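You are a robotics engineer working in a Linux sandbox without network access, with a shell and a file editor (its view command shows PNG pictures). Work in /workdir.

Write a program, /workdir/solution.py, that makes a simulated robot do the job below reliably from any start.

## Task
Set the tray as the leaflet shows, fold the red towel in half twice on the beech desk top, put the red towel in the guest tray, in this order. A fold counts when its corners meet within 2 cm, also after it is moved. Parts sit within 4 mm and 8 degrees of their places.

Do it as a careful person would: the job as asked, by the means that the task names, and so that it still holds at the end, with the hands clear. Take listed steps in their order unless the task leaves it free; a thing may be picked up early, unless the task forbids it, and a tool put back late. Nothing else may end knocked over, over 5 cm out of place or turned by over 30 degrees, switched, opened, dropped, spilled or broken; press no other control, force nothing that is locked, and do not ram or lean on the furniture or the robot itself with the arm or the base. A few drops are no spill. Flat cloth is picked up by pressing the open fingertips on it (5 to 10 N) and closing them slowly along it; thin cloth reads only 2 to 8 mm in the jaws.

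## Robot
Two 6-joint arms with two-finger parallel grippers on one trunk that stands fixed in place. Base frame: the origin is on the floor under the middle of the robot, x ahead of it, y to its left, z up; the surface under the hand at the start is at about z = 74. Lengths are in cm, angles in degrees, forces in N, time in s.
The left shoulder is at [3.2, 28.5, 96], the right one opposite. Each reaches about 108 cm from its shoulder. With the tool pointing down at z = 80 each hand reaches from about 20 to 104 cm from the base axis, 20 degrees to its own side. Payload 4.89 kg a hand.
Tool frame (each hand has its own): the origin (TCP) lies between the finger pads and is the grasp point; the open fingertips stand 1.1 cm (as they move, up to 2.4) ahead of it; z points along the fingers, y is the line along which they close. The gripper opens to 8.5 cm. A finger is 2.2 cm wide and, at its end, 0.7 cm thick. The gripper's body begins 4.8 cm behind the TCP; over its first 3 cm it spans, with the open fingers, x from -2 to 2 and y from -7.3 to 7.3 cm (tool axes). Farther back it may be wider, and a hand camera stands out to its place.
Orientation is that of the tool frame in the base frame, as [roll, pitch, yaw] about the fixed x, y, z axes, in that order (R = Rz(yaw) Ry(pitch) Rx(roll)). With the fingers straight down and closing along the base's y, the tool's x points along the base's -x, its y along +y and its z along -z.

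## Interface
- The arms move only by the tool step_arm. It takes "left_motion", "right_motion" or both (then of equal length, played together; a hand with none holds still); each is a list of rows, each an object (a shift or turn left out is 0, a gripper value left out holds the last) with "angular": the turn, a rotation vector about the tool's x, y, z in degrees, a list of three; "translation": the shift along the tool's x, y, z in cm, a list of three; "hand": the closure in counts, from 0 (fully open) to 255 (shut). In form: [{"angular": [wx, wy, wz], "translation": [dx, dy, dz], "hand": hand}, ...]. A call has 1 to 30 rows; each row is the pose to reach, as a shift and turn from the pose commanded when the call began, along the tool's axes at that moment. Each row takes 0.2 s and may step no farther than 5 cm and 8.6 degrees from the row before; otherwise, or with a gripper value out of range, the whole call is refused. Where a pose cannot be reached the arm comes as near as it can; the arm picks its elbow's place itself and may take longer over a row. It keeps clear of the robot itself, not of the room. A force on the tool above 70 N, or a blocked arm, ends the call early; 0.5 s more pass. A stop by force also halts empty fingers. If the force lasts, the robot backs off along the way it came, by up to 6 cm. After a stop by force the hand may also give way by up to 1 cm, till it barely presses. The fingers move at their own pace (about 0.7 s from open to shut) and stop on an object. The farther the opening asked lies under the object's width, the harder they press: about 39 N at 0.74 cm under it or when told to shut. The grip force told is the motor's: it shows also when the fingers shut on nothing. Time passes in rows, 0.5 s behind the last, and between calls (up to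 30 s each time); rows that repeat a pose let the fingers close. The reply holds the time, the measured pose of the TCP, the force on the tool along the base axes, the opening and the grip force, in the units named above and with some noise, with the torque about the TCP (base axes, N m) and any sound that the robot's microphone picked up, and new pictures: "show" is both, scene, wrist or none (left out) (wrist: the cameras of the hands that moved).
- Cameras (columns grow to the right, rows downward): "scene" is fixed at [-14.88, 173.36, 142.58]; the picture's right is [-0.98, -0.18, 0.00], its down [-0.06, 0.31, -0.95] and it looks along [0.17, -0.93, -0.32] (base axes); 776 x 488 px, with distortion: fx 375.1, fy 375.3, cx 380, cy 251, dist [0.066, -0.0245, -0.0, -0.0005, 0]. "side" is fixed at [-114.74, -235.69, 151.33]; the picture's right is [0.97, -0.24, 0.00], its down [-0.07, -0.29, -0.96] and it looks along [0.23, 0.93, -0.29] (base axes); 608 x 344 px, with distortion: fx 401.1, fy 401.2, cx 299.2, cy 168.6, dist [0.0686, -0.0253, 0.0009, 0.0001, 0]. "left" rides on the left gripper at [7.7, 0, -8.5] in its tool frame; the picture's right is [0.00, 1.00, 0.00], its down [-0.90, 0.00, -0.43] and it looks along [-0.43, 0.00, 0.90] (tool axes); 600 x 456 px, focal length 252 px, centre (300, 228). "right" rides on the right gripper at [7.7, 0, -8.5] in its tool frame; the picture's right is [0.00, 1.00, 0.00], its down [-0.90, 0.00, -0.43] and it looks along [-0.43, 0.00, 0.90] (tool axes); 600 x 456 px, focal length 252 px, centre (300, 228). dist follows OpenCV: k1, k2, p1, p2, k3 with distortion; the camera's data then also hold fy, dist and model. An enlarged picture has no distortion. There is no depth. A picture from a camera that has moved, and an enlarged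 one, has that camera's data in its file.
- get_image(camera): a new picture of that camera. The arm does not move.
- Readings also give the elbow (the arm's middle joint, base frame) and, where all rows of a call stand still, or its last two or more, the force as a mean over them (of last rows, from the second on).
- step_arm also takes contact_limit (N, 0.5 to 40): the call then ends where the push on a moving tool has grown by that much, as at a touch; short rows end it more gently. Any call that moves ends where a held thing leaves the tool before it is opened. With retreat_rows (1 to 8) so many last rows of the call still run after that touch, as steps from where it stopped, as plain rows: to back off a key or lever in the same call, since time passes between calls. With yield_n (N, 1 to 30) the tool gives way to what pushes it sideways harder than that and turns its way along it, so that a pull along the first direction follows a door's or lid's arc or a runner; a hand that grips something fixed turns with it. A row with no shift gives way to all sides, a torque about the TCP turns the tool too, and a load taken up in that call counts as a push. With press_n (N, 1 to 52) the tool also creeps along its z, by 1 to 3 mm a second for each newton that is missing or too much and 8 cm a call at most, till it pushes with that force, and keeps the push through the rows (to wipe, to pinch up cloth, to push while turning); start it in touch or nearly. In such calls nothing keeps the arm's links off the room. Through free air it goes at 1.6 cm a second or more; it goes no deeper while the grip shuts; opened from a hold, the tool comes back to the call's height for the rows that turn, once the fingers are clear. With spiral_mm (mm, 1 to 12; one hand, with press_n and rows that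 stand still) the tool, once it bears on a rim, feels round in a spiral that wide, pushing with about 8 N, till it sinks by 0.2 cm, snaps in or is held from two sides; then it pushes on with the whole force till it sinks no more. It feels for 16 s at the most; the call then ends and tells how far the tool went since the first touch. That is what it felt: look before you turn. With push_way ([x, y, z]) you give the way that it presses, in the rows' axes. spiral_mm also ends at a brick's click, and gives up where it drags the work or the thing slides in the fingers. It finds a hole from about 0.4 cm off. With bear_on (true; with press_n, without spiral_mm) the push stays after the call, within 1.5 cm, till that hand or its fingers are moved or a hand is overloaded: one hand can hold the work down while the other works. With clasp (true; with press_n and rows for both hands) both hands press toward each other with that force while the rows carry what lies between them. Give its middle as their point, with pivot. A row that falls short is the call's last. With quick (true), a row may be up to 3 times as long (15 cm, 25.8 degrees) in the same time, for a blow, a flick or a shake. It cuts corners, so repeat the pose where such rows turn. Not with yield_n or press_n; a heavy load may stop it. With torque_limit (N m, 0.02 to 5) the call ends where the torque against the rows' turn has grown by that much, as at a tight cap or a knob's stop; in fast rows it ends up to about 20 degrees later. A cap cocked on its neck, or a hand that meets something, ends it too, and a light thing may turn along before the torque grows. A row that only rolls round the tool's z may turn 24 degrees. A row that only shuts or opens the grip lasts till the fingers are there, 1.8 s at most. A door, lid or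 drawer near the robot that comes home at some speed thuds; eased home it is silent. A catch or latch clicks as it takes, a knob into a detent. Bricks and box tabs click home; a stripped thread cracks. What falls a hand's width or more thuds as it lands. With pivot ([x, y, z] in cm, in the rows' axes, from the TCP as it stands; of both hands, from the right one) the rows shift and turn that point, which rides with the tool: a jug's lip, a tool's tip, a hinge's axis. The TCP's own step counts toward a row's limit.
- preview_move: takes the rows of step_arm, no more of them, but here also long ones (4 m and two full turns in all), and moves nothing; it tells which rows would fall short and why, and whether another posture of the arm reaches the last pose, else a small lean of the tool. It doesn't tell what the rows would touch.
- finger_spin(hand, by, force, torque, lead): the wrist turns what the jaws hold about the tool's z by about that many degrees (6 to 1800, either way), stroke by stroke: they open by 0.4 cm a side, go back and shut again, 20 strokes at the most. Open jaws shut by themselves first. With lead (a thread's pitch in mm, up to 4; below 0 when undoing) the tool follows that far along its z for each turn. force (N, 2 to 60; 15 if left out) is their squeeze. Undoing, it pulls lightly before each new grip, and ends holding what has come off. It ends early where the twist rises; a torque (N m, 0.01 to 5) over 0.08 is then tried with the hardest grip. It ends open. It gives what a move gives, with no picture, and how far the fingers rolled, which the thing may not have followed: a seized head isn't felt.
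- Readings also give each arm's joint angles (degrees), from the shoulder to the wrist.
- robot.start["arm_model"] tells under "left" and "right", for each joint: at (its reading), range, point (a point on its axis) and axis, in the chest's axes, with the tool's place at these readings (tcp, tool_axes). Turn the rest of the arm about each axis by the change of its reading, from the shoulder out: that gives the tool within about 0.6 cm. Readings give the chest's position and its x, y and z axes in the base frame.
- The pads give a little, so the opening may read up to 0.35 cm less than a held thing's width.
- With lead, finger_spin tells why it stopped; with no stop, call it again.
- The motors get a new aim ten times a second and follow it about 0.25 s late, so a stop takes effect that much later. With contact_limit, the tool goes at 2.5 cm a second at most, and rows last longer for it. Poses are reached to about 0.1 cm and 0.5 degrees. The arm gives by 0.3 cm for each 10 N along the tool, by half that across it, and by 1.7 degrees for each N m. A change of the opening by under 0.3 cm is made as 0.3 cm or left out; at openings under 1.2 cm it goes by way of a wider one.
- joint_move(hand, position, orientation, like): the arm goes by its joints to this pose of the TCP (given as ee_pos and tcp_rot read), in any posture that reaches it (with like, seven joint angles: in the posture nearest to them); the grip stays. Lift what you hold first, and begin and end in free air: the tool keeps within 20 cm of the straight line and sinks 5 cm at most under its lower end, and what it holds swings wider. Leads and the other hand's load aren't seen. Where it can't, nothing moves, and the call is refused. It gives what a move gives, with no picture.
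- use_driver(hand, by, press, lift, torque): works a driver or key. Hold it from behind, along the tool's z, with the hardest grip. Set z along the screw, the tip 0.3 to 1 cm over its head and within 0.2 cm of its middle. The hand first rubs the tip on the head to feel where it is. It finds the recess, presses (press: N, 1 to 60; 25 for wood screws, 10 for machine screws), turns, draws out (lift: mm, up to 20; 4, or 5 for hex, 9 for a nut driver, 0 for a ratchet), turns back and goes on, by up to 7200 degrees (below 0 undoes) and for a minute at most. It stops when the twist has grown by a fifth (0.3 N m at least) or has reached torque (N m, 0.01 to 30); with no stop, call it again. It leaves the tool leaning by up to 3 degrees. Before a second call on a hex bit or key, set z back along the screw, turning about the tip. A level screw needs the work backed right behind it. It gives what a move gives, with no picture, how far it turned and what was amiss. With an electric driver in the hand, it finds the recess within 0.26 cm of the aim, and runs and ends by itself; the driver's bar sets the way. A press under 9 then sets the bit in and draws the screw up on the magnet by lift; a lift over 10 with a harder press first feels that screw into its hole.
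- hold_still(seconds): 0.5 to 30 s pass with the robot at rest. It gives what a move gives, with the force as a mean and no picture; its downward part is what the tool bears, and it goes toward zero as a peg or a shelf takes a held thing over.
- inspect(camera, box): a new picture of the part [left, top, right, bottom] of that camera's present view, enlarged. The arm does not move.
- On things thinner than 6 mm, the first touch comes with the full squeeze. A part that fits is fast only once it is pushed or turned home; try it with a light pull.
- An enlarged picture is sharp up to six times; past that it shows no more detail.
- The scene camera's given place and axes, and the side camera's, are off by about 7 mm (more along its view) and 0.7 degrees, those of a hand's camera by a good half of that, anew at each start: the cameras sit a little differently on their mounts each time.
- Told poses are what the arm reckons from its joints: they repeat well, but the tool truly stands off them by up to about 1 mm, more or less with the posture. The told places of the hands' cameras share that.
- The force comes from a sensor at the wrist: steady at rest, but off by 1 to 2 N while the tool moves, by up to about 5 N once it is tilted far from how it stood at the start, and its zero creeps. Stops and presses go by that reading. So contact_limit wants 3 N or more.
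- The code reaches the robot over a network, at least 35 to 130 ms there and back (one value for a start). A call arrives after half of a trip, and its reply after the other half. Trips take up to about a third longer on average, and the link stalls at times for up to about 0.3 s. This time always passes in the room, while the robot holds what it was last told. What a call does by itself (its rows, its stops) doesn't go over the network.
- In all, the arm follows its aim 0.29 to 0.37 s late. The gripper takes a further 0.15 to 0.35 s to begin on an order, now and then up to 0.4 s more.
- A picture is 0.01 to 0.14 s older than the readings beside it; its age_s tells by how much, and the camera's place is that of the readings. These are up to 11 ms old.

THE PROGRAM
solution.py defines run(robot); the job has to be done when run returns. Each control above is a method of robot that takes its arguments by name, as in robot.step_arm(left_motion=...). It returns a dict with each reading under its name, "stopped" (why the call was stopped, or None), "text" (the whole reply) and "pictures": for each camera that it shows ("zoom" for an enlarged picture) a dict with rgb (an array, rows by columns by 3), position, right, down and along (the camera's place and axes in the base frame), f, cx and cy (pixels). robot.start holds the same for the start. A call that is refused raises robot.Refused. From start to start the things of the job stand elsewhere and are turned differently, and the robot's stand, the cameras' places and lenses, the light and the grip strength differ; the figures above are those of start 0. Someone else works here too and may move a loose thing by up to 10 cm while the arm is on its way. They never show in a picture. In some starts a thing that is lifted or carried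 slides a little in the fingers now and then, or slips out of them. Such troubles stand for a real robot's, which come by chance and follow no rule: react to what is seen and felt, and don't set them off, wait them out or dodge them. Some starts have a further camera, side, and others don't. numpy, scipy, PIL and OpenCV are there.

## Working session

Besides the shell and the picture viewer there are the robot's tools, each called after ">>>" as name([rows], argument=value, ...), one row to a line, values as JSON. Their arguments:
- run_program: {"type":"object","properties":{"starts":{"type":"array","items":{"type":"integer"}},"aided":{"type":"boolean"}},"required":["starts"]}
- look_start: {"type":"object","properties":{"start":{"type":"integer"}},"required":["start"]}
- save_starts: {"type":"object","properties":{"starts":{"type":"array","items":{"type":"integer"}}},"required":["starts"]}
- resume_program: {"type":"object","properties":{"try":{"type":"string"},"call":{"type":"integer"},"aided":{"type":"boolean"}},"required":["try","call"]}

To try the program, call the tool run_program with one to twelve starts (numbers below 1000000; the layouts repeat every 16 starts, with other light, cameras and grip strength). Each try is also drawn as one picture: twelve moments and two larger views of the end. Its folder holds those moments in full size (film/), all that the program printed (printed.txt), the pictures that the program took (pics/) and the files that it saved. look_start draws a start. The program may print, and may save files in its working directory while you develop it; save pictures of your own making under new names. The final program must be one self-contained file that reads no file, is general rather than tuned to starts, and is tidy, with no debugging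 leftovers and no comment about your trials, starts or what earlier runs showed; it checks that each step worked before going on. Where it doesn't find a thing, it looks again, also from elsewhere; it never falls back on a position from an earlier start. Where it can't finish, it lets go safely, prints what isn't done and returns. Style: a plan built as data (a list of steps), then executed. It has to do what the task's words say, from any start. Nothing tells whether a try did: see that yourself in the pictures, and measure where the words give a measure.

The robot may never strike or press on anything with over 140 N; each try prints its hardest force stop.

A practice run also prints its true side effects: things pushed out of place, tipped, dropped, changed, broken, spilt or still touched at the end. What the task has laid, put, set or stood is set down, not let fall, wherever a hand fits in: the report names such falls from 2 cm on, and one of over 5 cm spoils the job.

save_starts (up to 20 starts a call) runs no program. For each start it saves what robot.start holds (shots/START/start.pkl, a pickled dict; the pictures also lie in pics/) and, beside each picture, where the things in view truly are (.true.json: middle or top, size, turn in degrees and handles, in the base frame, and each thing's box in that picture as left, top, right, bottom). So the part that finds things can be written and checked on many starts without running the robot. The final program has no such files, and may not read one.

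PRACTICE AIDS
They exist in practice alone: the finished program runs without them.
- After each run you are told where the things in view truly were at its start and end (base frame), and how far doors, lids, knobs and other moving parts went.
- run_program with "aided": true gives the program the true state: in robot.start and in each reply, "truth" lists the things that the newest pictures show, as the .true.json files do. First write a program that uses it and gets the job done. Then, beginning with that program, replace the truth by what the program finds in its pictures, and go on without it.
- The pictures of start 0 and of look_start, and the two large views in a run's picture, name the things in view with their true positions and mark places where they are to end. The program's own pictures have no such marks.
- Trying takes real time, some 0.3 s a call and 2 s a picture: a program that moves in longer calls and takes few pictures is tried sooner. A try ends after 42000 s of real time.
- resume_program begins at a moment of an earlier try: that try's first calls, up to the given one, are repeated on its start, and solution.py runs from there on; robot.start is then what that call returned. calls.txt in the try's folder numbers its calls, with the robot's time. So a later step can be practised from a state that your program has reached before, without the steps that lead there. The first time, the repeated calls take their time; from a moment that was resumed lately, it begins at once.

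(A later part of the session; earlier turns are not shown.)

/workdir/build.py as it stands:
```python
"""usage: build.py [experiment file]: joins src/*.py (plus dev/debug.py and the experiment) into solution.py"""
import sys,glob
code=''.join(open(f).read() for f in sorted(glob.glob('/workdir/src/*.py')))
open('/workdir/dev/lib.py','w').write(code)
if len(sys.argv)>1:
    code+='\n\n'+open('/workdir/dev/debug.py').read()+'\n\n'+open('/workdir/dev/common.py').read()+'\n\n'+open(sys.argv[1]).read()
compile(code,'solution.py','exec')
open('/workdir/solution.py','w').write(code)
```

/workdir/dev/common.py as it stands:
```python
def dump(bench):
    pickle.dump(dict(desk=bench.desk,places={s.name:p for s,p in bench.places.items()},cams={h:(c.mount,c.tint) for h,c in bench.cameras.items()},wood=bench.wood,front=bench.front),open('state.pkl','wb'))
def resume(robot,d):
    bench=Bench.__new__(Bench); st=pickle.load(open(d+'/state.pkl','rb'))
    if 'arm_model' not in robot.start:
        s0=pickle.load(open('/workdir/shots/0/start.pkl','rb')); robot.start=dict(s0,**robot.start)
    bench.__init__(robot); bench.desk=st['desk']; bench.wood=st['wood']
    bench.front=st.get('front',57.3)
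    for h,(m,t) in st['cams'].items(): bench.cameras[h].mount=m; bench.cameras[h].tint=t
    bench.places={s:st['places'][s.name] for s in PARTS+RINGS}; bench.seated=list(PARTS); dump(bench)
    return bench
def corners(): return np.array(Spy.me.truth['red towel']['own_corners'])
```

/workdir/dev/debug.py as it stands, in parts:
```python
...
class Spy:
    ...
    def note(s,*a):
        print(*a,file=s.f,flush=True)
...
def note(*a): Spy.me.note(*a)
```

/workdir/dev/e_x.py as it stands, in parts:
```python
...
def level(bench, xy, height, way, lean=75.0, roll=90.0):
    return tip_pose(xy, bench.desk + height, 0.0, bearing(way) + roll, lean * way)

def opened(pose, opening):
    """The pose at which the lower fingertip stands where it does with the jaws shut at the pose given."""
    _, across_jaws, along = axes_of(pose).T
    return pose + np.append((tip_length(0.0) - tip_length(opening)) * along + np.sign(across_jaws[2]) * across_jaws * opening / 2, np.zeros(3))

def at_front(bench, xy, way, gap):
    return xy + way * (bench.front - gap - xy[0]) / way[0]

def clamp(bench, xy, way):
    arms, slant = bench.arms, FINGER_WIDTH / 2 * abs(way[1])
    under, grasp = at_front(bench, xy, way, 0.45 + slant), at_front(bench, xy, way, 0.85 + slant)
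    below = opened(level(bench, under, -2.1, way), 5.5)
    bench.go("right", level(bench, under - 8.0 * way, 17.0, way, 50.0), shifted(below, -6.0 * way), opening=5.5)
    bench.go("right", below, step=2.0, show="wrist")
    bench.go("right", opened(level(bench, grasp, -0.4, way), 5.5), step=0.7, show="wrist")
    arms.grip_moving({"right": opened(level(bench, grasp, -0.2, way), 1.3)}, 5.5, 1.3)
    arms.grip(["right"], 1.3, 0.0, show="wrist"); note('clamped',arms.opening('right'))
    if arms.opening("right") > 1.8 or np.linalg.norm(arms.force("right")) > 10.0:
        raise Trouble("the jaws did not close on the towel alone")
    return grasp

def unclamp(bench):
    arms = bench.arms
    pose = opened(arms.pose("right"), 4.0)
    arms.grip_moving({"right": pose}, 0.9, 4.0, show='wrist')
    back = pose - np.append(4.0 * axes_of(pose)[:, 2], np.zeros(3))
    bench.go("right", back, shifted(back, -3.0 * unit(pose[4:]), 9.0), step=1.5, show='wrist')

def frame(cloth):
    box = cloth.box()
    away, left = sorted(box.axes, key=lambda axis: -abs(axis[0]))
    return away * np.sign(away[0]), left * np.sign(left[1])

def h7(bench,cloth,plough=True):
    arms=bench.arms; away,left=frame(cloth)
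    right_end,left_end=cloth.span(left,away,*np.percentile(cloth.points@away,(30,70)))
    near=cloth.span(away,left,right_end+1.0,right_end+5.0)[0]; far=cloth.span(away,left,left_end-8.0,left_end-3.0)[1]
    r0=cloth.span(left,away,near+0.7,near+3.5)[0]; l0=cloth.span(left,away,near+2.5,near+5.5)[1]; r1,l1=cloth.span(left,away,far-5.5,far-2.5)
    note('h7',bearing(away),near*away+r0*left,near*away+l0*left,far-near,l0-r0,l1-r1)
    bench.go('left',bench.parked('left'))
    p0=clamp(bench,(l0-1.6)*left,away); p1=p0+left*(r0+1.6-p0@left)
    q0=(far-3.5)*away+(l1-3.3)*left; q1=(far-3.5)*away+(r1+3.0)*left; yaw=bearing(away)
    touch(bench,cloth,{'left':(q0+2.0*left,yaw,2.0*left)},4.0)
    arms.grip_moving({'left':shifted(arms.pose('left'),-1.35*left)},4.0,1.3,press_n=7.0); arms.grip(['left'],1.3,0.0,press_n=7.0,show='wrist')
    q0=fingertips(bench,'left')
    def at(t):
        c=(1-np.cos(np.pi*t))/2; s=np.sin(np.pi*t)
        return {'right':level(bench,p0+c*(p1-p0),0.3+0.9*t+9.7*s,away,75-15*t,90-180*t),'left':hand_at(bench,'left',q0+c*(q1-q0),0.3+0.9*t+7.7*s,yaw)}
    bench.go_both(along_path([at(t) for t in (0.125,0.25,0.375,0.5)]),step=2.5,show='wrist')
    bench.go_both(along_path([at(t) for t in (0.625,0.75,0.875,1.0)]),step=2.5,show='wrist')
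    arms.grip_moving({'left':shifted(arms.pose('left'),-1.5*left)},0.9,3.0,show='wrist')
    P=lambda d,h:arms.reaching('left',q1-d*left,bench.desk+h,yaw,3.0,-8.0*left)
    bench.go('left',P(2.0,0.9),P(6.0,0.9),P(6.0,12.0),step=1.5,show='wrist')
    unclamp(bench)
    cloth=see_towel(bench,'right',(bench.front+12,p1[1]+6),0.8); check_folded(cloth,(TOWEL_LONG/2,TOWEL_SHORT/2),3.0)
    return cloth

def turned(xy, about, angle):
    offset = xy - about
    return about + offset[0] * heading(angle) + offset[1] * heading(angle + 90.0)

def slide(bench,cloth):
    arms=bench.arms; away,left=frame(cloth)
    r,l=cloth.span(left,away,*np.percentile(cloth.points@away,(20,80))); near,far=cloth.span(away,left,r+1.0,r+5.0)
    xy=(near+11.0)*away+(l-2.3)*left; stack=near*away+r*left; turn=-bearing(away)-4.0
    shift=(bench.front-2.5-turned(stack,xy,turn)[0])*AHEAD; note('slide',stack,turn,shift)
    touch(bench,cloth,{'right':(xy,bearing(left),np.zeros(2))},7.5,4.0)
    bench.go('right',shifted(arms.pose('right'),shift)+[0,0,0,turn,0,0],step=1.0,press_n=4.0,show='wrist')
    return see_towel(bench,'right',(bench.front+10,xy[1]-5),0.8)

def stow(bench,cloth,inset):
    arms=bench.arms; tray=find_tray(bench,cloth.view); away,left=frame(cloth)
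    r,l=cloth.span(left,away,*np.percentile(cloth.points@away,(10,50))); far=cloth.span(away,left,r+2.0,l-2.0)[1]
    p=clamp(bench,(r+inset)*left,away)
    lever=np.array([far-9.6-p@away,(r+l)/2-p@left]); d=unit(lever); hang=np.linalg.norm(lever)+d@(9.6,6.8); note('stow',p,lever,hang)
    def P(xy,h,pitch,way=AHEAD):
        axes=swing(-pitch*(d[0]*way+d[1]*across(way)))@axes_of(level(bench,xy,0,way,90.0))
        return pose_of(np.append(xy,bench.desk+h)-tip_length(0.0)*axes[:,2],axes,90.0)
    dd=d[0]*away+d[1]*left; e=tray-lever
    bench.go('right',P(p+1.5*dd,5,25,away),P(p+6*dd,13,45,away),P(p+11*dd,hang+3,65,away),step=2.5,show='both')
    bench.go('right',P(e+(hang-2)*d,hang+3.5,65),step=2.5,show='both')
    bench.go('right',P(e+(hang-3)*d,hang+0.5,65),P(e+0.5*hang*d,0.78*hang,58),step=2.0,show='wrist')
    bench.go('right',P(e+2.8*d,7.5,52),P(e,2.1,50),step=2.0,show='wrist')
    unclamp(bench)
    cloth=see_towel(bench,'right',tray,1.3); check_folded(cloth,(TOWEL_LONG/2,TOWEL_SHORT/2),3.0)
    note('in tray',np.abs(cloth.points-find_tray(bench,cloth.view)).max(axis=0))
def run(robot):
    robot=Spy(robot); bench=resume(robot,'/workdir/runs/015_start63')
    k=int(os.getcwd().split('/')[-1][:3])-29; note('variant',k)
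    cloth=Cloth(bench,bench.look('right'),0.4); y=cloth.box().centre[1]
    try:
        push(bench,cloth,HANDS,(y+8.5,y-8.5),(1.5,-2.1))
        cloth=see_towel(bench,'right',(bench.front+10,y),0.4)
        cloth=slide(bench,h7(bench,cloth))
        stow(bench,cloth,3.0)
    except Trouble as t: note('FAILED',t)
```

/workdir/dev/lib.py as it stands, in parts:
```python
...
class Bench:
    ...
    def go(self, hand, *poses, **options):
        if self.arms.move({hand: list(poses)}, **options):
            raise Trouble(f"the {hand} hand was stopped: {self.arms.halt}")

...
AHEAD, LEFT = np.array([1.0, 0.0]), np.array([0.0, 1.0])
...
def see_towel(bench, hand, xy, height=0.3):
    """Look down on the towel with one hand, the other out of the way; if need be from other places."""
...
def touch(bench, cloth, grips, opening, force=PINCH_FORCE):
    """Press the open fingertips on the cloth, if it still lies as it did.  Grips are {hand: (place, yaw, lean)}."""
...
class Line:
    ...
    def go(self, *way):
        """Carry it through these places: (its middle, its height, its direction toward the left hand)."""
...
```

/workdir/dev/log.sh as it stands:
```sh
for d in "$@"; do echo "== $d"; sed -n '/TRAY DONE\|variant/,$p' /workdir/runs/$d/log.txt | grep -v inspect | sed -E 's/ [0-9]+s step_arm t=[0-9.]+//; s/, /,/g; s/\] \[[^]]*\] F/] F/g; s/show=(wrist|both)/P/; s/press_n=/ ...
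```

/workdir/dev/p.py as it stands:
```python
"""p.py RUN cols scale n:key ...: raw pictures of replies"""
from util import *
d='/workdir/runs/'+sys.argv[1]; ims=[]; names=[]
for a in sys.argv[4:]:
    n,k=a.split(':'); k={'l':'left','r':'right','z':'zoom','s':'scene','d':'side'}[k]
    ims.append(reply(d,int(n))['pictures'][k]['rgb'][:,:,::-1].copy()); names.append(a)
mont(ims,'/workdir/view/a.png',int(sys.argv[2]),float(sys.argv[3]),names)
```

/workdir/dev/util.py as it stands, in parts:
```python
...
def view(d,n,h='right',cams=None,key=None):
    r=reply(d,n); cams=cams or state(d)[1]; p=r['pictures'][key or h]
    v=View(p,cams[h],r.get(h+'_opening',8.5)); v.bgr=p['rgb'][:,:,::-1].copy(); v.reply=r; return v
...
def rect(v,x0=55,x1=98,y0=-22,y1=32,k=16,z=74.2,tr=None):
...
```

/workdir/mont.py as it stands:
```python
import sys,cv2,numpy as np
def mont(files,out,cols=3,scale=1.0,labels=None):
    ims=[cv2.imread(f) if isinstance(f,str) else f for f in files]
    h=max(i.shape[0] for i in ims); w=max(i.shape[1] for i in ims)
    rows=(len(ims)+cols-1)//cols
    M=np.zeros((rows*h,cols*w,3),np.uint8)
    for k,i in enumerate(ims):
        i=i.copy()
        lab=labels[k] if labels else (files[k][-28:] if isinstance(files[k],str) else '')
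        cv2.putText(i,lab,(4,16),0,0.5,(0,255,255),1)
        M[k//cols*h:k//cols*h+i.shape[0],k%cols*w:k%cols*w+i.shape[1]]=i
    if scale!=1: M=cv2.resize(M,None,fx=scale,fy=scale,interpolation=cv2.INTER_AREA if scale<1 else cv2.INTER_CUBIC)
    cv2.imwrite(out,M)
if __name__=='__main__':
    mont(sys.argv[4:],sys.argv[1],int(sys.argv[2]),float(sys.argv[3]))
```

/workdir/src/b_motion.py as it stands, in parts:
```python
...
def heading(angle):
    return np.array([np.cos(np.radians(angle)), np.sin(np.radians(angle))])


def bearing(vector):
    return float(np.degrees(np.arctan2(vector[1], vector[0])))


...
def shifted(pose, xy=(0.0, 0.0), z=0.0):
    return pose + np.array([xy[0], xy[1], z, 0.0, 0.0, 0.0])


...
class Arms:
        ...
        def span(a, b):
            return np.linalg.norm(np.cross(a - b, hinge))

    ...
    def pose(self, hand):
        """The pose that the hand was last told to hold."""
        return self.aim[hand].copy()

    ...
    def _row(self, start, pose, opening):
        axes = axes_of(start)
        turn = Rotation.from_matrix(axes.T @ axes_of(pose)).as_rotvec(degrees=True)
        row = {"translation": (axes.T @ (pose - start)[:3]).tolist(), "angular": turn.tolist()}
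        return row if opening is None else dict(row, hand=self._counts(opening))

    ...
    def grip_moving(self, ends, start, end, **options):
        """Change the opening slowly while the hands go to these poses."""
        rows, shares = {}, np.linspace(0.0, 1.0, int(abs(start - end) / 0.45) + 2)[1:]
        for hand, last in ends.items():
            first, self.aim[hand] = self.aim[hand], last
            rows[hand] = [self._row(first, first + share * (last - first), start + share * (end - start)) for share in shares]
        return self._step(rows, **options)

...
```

```bash
cd /workdir && bash dev/log.sh 029_start63 | tail -n +9
```

```text
#6 | l11 [61.95,41.95,102.06] F[0.0,0.0,0.5] o8.52 | r11 [71.68,4.03,111.82] F[0.6,-0.1,-0.3] o8.52 P
      towel [[66.5,-12.9,74.1],[60.5,14.1,74.1],[60.2,13.6,74.7],[67.3,-13.0,74.7]] 0.5 76.4
   TRUTH [[66.5,-12.9,74.1],[60.5,14.1,74.1],[60.2,13.6,74.7],[67.3,-13.0,74.7]] all 27.95
h7 13.70411205291748 [ 66.74739037 -12.80236931] [60.18708384 14.10070835] 18.866674430668354 27.69139159657061 27.161073923110962
#8 | l2 [61.98,41.91,102.07] F[-0.1,-0.1,0.3] o8.52 
#9 | r21 [54.34,11.07,74.99] F[0.3,0.1,-1.3] o5.52 
#10 | r5 [60.27,12.47,74.99] F[0.3,-0.1,-1.8] o5.52 P
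#11 | r4 [59.86,12.36,76.66] F[0.3,0.1,-1.8] o5.52 P
#12 | r10 [58.99,12.17,75.02] F[1.0,0.2,-1.5] o1.29 
#13 | r2 [59.0,12.17,74.97] F[1.2,0.1,0.7] o0.24 P
      towel [[66.5,-12.9,74.1],[60.5,14.1,74.4],[60.2,13.6,74.6],[67.3,-13.0,74.7]] 0.5 76.4
clamped 0.24
#14 | l11 [75.57,15.82,77.17] F[-0.1,-0.1,0.7] o3.99 P
      towel [[66.4,-12.9,74.1],[60.5,14.1,74.4],[60.2,13.6,74.6],[67.3,-13.0,74.7]] 0.5 76.5
   pinch at left [75.6 15.9] changed 0.02
#15 | l4 [75.55,15.81,76.56] F[0.1,0.2,1.0] o3.99 p7.0
#16 | l4 [75.59,15.83,76.49] F[-2.0,-0.1,7.1] o4.05 p7.0
#17 | l7 [75.92,14.57,76.61] F[-1.7,1.0,7.6] o1.17 p7.0
#18 | l2 [75.89,14.52,76.6] F[-0.1,-0.3,7.6] o0.27 p7.0 P
      towel [[66.8,-12.8,74.1],[60.5,14.1,74.4],[60.2,13.6,74.6],[67.7,-12.8,74.6]] 0.5 76.4
#19 | l14 [78.41,4.07,84.85] F[-2.6,0.1,0.5] o0.27 | r14 [61.84,0.23,85.31] F[2.8,0.9,-1.4] o0.24 P
      towel [[66.9,-13.0,74.1],[64.3,0.9,86.1],[63.5,0.6,85.6],[67.8,-13.1,74.7]] 0.31 86.1
#20 | l14 [80.86,-6.4,77.63] F[-3.2,-0.3,0.9] o0.33 | r14 [64.91,-11.6,76.33] F[3.1,1.3,0.0] o0.24 P
      towel [[66.9,-13.0,74.1],[67.1,-12.9,75.3],[66.3,-12.1,75.5],[67.9,-13.1,74.5]] 0.25 78.5
#21 | l5 [81.32,-7.75,77.6] F[-0.4,0.6,0.6] o3.00 P
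      towel [[66.9,-13.1,74.1],[67.0,-12.9,75.4],[66.3,-12.1,75.6],[67.8,-13.2,74.4]] 0.25 78.5
#22 | l13 [82.18,-11.86,88.37] F[0.2,0.4,0.6] o3.00 P
      towel [[66.3,-12.8,74.1],[67.0,-12.9,75.4],[66.3,-12.0,75.6],[67.1,-13.1,74.3]] 0.25 77.3
#23 | r7 [65.97,-11.32,77.97] F[0.2,0.3,-1.7] o3.96 P
      towel [[66.2,-12.8,74.1],[66.9,-12.8,76.1],[66.6,-12.0,76.1],[67.1,-13.1,74.5]] 0.25 77.3
#24 | r10 [59.68,-12.85,88.97] F[0.5,0.3,-1.9] o3.96 P
      towel [[66.2,-12.8,74.1],[65.7,-12.7,74.7],[65.6,-12.2,74.3],[67.1,-13.1,74.4]] 0.25 77.2
#25 | l15 [62.0,42.03,101.92] F[-0.1,0.2,0.5] o8.52 | r15 [74.21,-5.07,111.88] F[0.0,-0.3,0.0] o8.52 P
   TRUTH [[66.2,-12.8,74.1],[65.7,-12.7,74.7],[65.6,-12.2,74.3],[67.1,-13.1,74.4]] all 1.75
   folded? share 0.251 [75.7 -6.5] [19.5 13.3] -3.7 0.4
slide [ 65.73767191 -12.52744256] -0.27334094047546387 [-5.9385746 -0.       ]
#27 | r15 [77.4,-2.18,76.34] F[0.3,-0.7,1.3] o7.56 P
      towel [[66.2,-12.8,74.1],[65.7,-12.7,74.7],[65.6,-12.1,74.3],[67.1,-13.1,74.4]] 0.25 77.2
   pinch at right [77.4 -2.2] changed 0.06
#28 | r4 [77.43,-2.19,76.28] F[-0.1,-0.5,3.1] o7.56 p4.0
#29 | r7 [71.46,-2.19,75.88] F[1.1,-0.6,2.7] o7.56 p4.0 P
      towel [[62.4,-13.2,74.1],[61.5,-13.1,74.7],[61.7,-12.7,74.2],[63.2,-13.5,74.4]] 0.26 77.1
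#30 | l16 [62.05,41.97,102.0] F[0.0,0.5,0.3] o8.52 | r16 [72.3,-7.27,111.93] F[0.1,0.2,-0.8] o8.52 P
      towel [[62.3,-13.2,74.1],[61.5,-13.1,74.7],[61.6,-12.7,74.2],[63.2,-13.5,74.4]] 0.26 77.0
   TRUTH [[62.3,-13.2,74.1],[61.5,-13.1,74.7],[61.6,-12.7,74.2],[63.2,-13.5,74.4]] all 1.80
   tray [ 79.25 -30.5 ] guess [ 78.9 -30.4] score 0.82
#32 | r19 [54.51,-10.28,75.07] F[0.7,0.5,-1.5] o5.52 
#33 | r5 [60.62,-10.1,75.02] F[0.4,0.7,-1.9] o5.52 P
#34 | r4 [60.15,-10.13,76.73] F[0.3,0.5,-2.2] o5.52 P
#35 | r10 [59.18,-10.17,75.01] F[0.7,0.7,-1.4] o1.23 
#36 | r2 [59.18,-10.17,75.02] F[0.7,0.8,-1.4] o0.03 P
      towel [[62.3,-13.2,74.1],[61.5,-13.1,74.4],[61.7,-12.7,74.1],[63.2,-13.5,74.4]] 0.26 77.0
clamped 0.03
stow [ 61.38605118 -10.07730188] [9.8489777  3.74628488] 21.927772808846246
#37 | r13 [69.27,-5.99,98.27] F[0.5,0.4,-0.7] o0.00 P STOP stopped in row 11 (right hand): the held thing left the tool; the comm
      towel [[62.3,-13.2,74.1],[65.0,-14.8,74.1],[61.6,-12.9,74.4],[63.2,-13.5,74.4]] 0.26 77.3
FAILED the right hand was stopped: stopped in row 11 (right hand): the held thing left the tool; the commanded pose is now the measured one
```

```bash
cd /workdir/dev && python p.py 029_start63 4 0.8 13:r 19:r 19:l 20:r 20:l 22:l 23:r 26:z 27:r 29:r 31:z 36:r
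```

```text
(no output)
```

View /workdir/view/a.png

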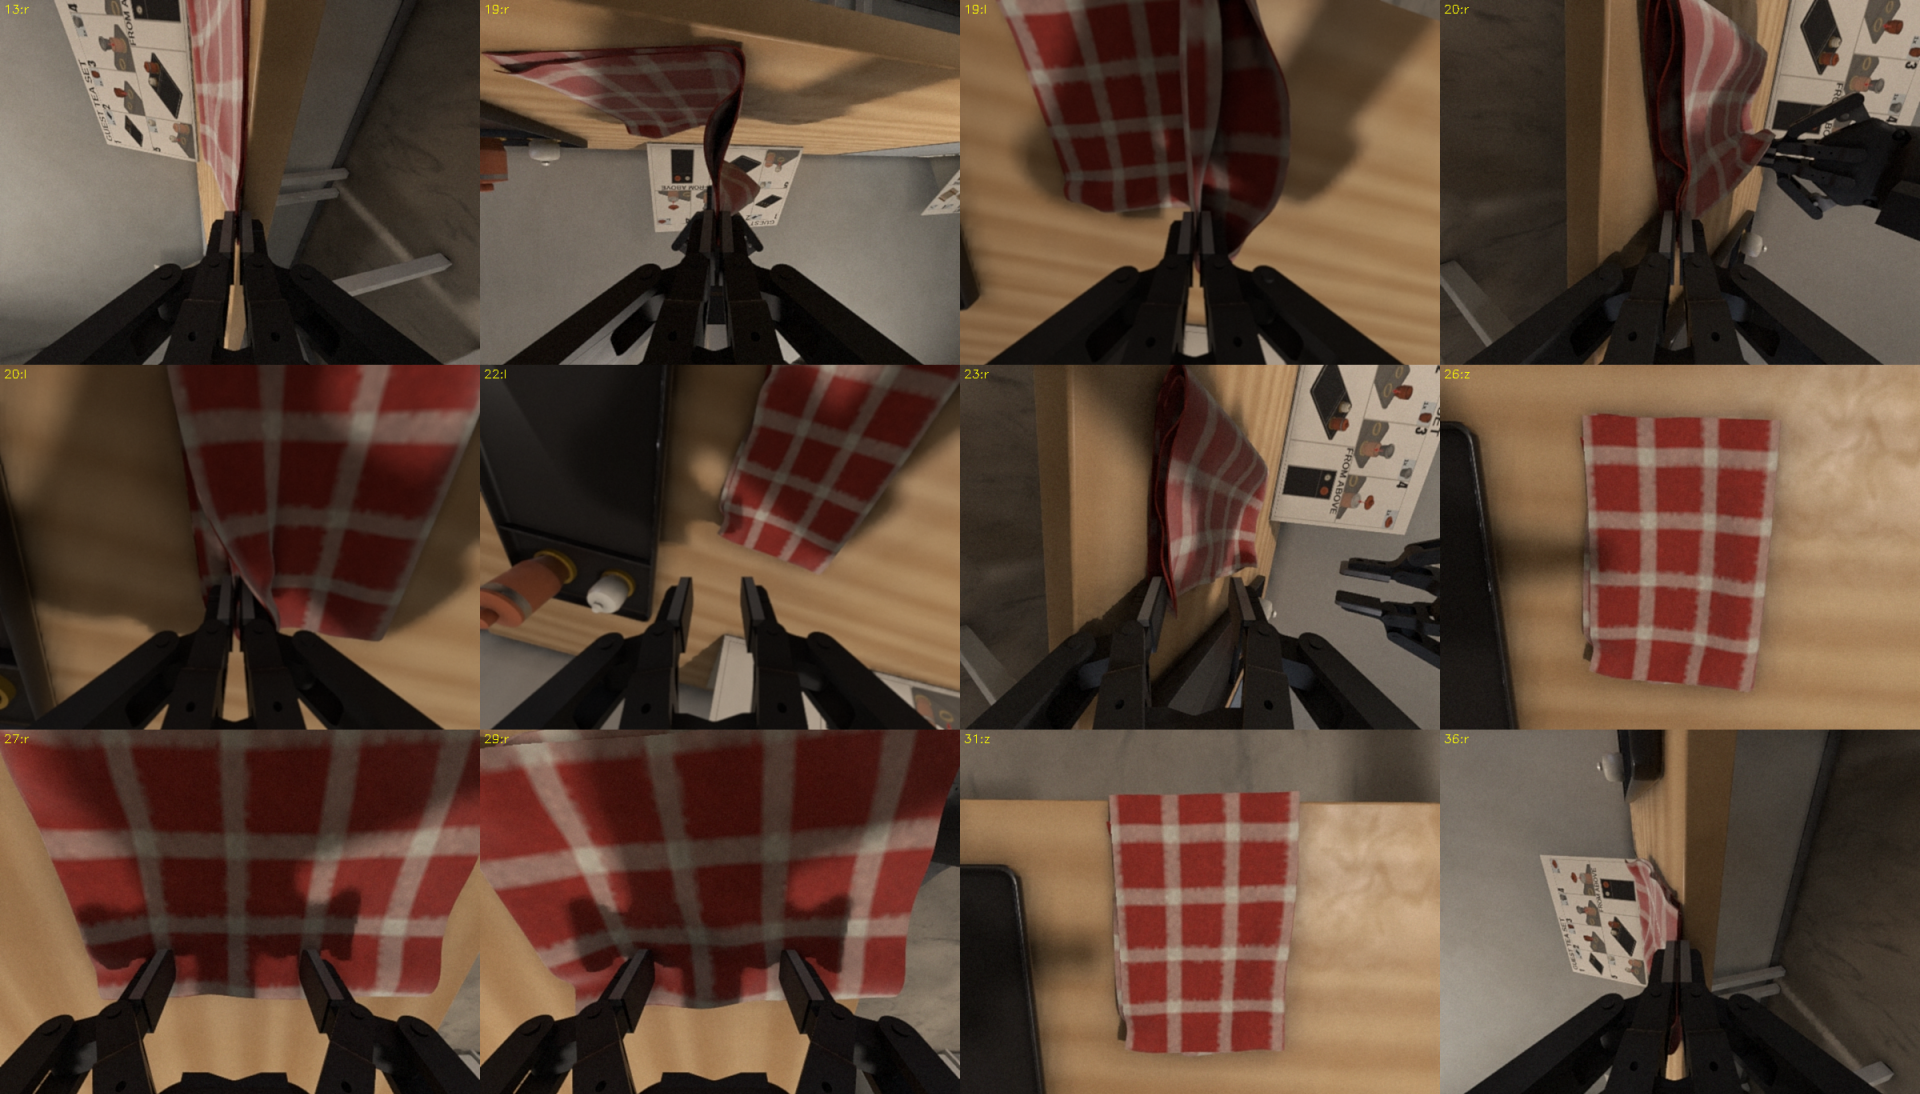

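```bash
cd /workdir/dev && python p.py 029_start63 4 0.8 14:l 18:l 21:l 24:r; python - <<'E'
from util import *
d='/workdir/runs/029_start63'
a=cv2.imread('/workdir/view/a.png')
ims=[rect(view(d,n,'right',key='zoom'),58,90,-20,20,k=15) for n in (7,26,31)]
b=np.hstack(ims); W=max(a.shape[1],b.shape[1]); f=lambda im:np.pad(im,((0,0),(0,W-im.shape[1]),(0,0)))
cv2.imwrite('/workdir/view/a.png',np.vstack([f(a),f(b)]))
E
```

```text
(no output)
```

View /workdir/view/a.png

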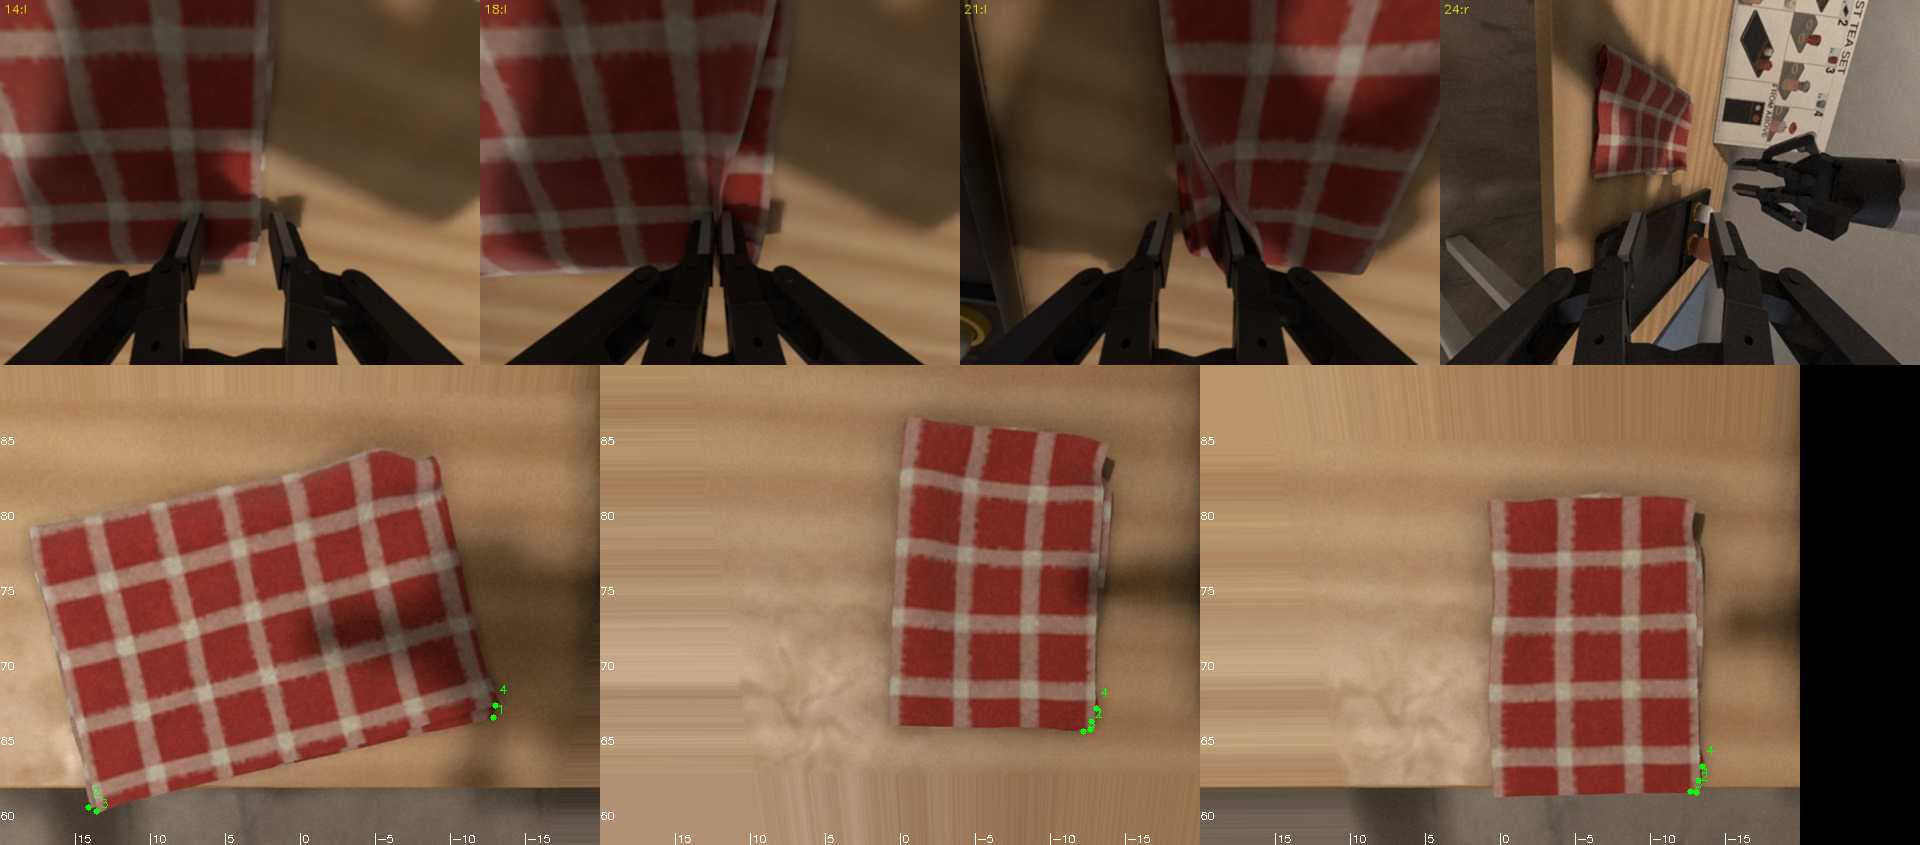

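```bash
cd /workdir
python - <<'E'
import re,glob,numpy as np
for f in sorted(glob.glob('/workdir/runs/0*/log.txt')):
    for l in open(f):
        m=re.search(r'sight (.*?) \[(.*?)\] was \[(.*?)\]',l)
        if m:
            a,b=(np.array(x.split(),float) for x in m.group(2,3))
            if np.linalg.norm(a-b)>1.5: print(f[14:26],l.strip())
        m=re.search(r'changed ([\d.]+)',l)
        if m and float(m.group(1))>0.17: print(f[14:26],l.strip())
        if 'left the tool' in l and l[0]=='#': print(f[14:26],l[:60])
E
python - <<'E'
s=open('/workdir/dev/e_x.py').read()
i=s.index("    arms.grip_moving({'left':shifted(arms.pose('left'),-1.5*left)}"); j=s.index("    cloth=see_towel(bench,'right',(bench.front+12")
s=s[:i]+'''    unclamp(bench)
    arms.grip_moving({'left':shifted(arms.pose('left'),-1.5*left,0.3)},0.9,3.0,show='wrist')
    bench.go('left',shifted(arms.pose('left'),-2.5*left,2.5),shifted(arms.pose('left'),-2.5*left,10.0),step=1.5,show='wrist')
'''+s[j:]
s=s.replace('arms.grip_moving({"right": opened(level(bench, grasp, -0.2, way), 1.3)}','grasp=at_front(bench, xy, way, 0.55 + slant); arms.grip_moving({"right": opened(level(bench, grasp, -0.2, way), 1.3)}')
i=s.index('def slide('); j=s.index('def stow(')
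s=s[:i]+'''def slide(bench,cloth):
  for _ in range(3):
    arms=bench.arms; away,left=frame(cloth)
    r,l=cloth.span(left,away,*np.percentile(cloth.points@away,(20,80))); near,far=cloth.span(away,left,r+1.0,r+5.0)
    xy=(near+11.0)*away+(l-2.3)*left; stack=near*away+(r+2.5)*left; turn=-bearing(away)-2.0
    over=bench.front-stack[0]; note('overhang',over,bearing(away),far-near)
    if 2.1<over<2.9: break
    shift=(bench.front-2.75-turned(stack,xy,turn)[0])*AHEAD; note('slide',stack,turn,shift)
    touch(bench,cloth,{'right':(xy,bearing(left),np.zeros(2))},7.5,7.0)
    bench.go('right',shifted(arms.pose('right'),shift)+[0,0,0,turn,0,0],step=0.8,press_n=6.0,show='wrist')
    cloth=see_towel(bench,'right',(bench.front+10,xy[1]-5),0.8)
  return cloth

'''+s[j:]
s=s.replace('[:3])-29','[:3])-30').replace("    except Trouble as t: note('FAILED',t)\n","""    except Trouble as t: note('FAILED',t)
    for lean in (85,95,105):
        for y in (-12,14):
            p=level(bench,(56.8,y),0,heading(6),lean); r=robot.robot.preview_move(right_motion=[bench.arms._row(bench.arms.pose('right'),q,None) for q in (shifted(p,z=25),p)]); note(lean,y,r['text'][:200])
""")
open('/workdir/dev/e_x.py','w').write(s)
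E
python build.py dev/e_x.py
```

```text
008_start29/ sight sugar pot [83.75 -6.6  73.97] was [ 83.23 -11.51  73.97] share 0.72 score 0.76
008_start29/ sight sugar pot [84.08 -3.28 73.97] was [83.75 -6.6  73.97] share 0.80 score 0.76
008_start29/ #51 458s step_arm t=126.8 | r8 [89.6, -20.18, 81.17] [179.6,
013_start33/ sight tea strainer [ 84.75 -26.77  73.99] was [ 82.64 -26.63  73.99] share 0.93 score 0.90
013_start33/ sight tea strainer [ 92.5  -27.14  73.99] was [ 84.75 -26.77  73.99] share 0.66 score 0.73
015_start48/ #17 161s step_arm t=57.4 | r3 [91.09, -10.85, 83.37] [180.0,
015_start49/ sight clay cup [ 66.02 -25.19  73.98] was [ 71.41 -27.2   73.98] share 0.97 score 0.78
015_start49/ #98 1565s step_arm t=275.2 | l6 [77.32, 10.67, 76.41] [180.0
015_start50/ #18 173s step_arm t=59.1 | r7 [90.86, -28.64, 83.07] [179.8,
015_start50/ sight clay cup [ 87.52 -40.3   74.48] was [ 91.59 -40.46  74.48] share 0.26 score 0.22
015_start54/ #18 177s step_arm t=60.5 | r9 [95.07, -36.05, 83.47] [179.7,
015_start63/ sight sugar pot [92.7  -9.3  73.96] was [ 86.21 -14.99  73.96] share 0.93 score 0.71
029_start63/ #37 506s step_arm t=396.3 | r13 [69.27, -5.99, 98.27] [-149.
```

>>> resume_program(try="015_start63", call=115, aided=true)

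```text
start 63: the program ran to its end; ended at 366 s after 30 calls; force stops 0; side effects: none; picture: runs/030_start63/film.png
truly, at the start (base frame, cm): clay cup middle [91.0, -3.0, 77.6], turned -171.0 degrees; tea strainer middle [77.9, -11.0, 76.4], turned -62.0 degrees; clay lid middle [81.6, 0.2, 75.5], turned 166.0 degrees; sugar pot middle [86.2, -14.9, 76.8], turned 110.0 degrees; red towel middle [87.2, 31.9, 75.6], its own corners [[81.0, 31.4, 74.8], [84.6, 22.3, 74.1], [100.3, 44.0, 74.1], [87.1, 48.8, 74.1]], 37% lying open; beech desk top top [92.8, 4.0, 74.0], turned -90.0 degrees; guest tray top [79.0, -30.5, 74.5], turned -90.0 degrees; guest tray middle [84.6, -30.5, 75.0], turned -90.0 degrees
truly, at the end (base frame, cm): clay cup middle [97.1, -35.1, 78.1], turned -171.0 degrees; clay lid middle [97.3, -35.2, 83.4], turned 165.0 degrees; sugar pot middle [97.0, -25.5, 77.3], turned 96.0 degrees; red towel middle [74.3, -4.3, 74.5], its own corners [[66.8, -13.1, 74.1], [66.5, -12.8, 74.7], [66.8, -12.9, 74.3], [67.7, -13.2, 74.3]], 26% lying open; beech desk top top [92.8, 4.0, 74.0], turned -90.0 degrees; guest tray top [79.0, -30.5, 74.5], turned -90.0 degrees; guest tray middle [84.6, -30.5, 75.0], turned -90.0 degrees; guest tray leaflet middle [111.8, 13.5, 87.3], turned -88.0 degrees
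```

```bash
cd /workdir && bash dev/log.sh 030_start63 | tail -n +27
```

```text
#18 | l2 [75.91,14.49,76.6] F[-0.4,-1.1,6.8] o0.33 p7.0 P
      towel [[66.7,-12.8,74.1],[60.6,14.1,74.5],[60.2,13.6,74.7],[67.6,-12.8,74.6]] 0.5 76.4
#19 | l14 [78.33,4.2,84.81] F[-1.7,0.1,0.7] o0.27 | r14 [62.22,0.34,85.36] F[1.9,0.5,-1.4] o0.24 P
      towel [[66.9,-13.0,74.1],[64.4,0.9,86.2],[63.7,0.7,85.7],[67.8,-13.1,74.7]] 0.31 86.2
#20 | l14 [80.76,-6.26,77.55] F[-3.7,-1.3,1.1] o0.33 | r14 [65.27,-11.54,76.4] F[3.5,1.6,0.4] o0.27 P
      towel [[66.9,-13.0,74.1],[67.2,-12.9,75.5],[66.5,-12.0,75.7],[67.8,-13.1,74.4]] 0.25 78.7
#21 | r7 [66.3,-11.34,78.01] F[0.4,0.3,-1.4] o4.05 P
      towel [[66.8,-13.1,74.1],[67.2,-12.7,76.2],[67.1,-12.7,75.7],[67.8,-13.1,74.6]] 0.25 78.8
#22 | r10 [60.05,-12.83,88.96] F[0.5,0.3,-1.4] o4.05 P
      towel [[66.8,-13.1,74.1],[67.2,-12.8,75.9],[67.1,-12.7,75.6],[67.8,-13.1,74.6]] 0.25 78.8
#23 | l5 [81.21,-7.65,77.85] F[-0.3,0.4,0.4] o3.00 P
      towel [[66.8,-13.1,74.1],[67.4,-12.8,74.9],[66.8,-12.9,74.5],[67.7,-13.1,74.5]] 0.25 79.1
#24 | l9 [81.64,-9.98,84.37] F[0.2,0.3,0.2] o3.00 P TEXT left hand out of reach,approached as far as the arm can: row 6 (row 6: joint 3 at its end (1 is at the shoulder); short by 0.8 cm and 0.0 degre
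      towel [[66.8,-13.1,74.1],[66.5,-12.8,74.7],[66.8,-12.9,74.3],[67.7,-13.2,74.3]] 0.26 77.7
FAILED the left hand was stopped: it fell short
85 -12 right hand would fall short: row 2 (row 2: joint 4 at its end (1 is at the shoulder); short by 7.4 cm and 1.0 degrees; another posture of the arm reaches the last pose)
85 14 right hand would fall short: row 1,2 (row 1: the arm would meet the other arm; short by 18.0 cm and 111.0 degrees; another posture of the arm reaches the last pose)
95 -12 right hand would fall short: row 2 (row 2: joint 4 at its end (1 is at the shoulder); short by 21.0 cm and 0.0 degrees; another posture of the arm reaches the last pose)
95 14 right hand would fall short: row 1,2 (row 1: the arm would meet the other arm; short by 19.4 cm and 119.0 degrees; another posture of the arm reaches the last pose)
105 -12 right hand would fall short: row 1,2 (row 1: joint 4 at its end (1 is at the shoulder); short by 1.7 cm and 29.0 degrees; another posture of the arm reaches the last pose)
105 14 right hand would fall short: row 1,2 (row 1: the arm would meet the other arm; short by 20.4 cm and 127.0 degrees; another posture of the arm reaches the last pose)
```

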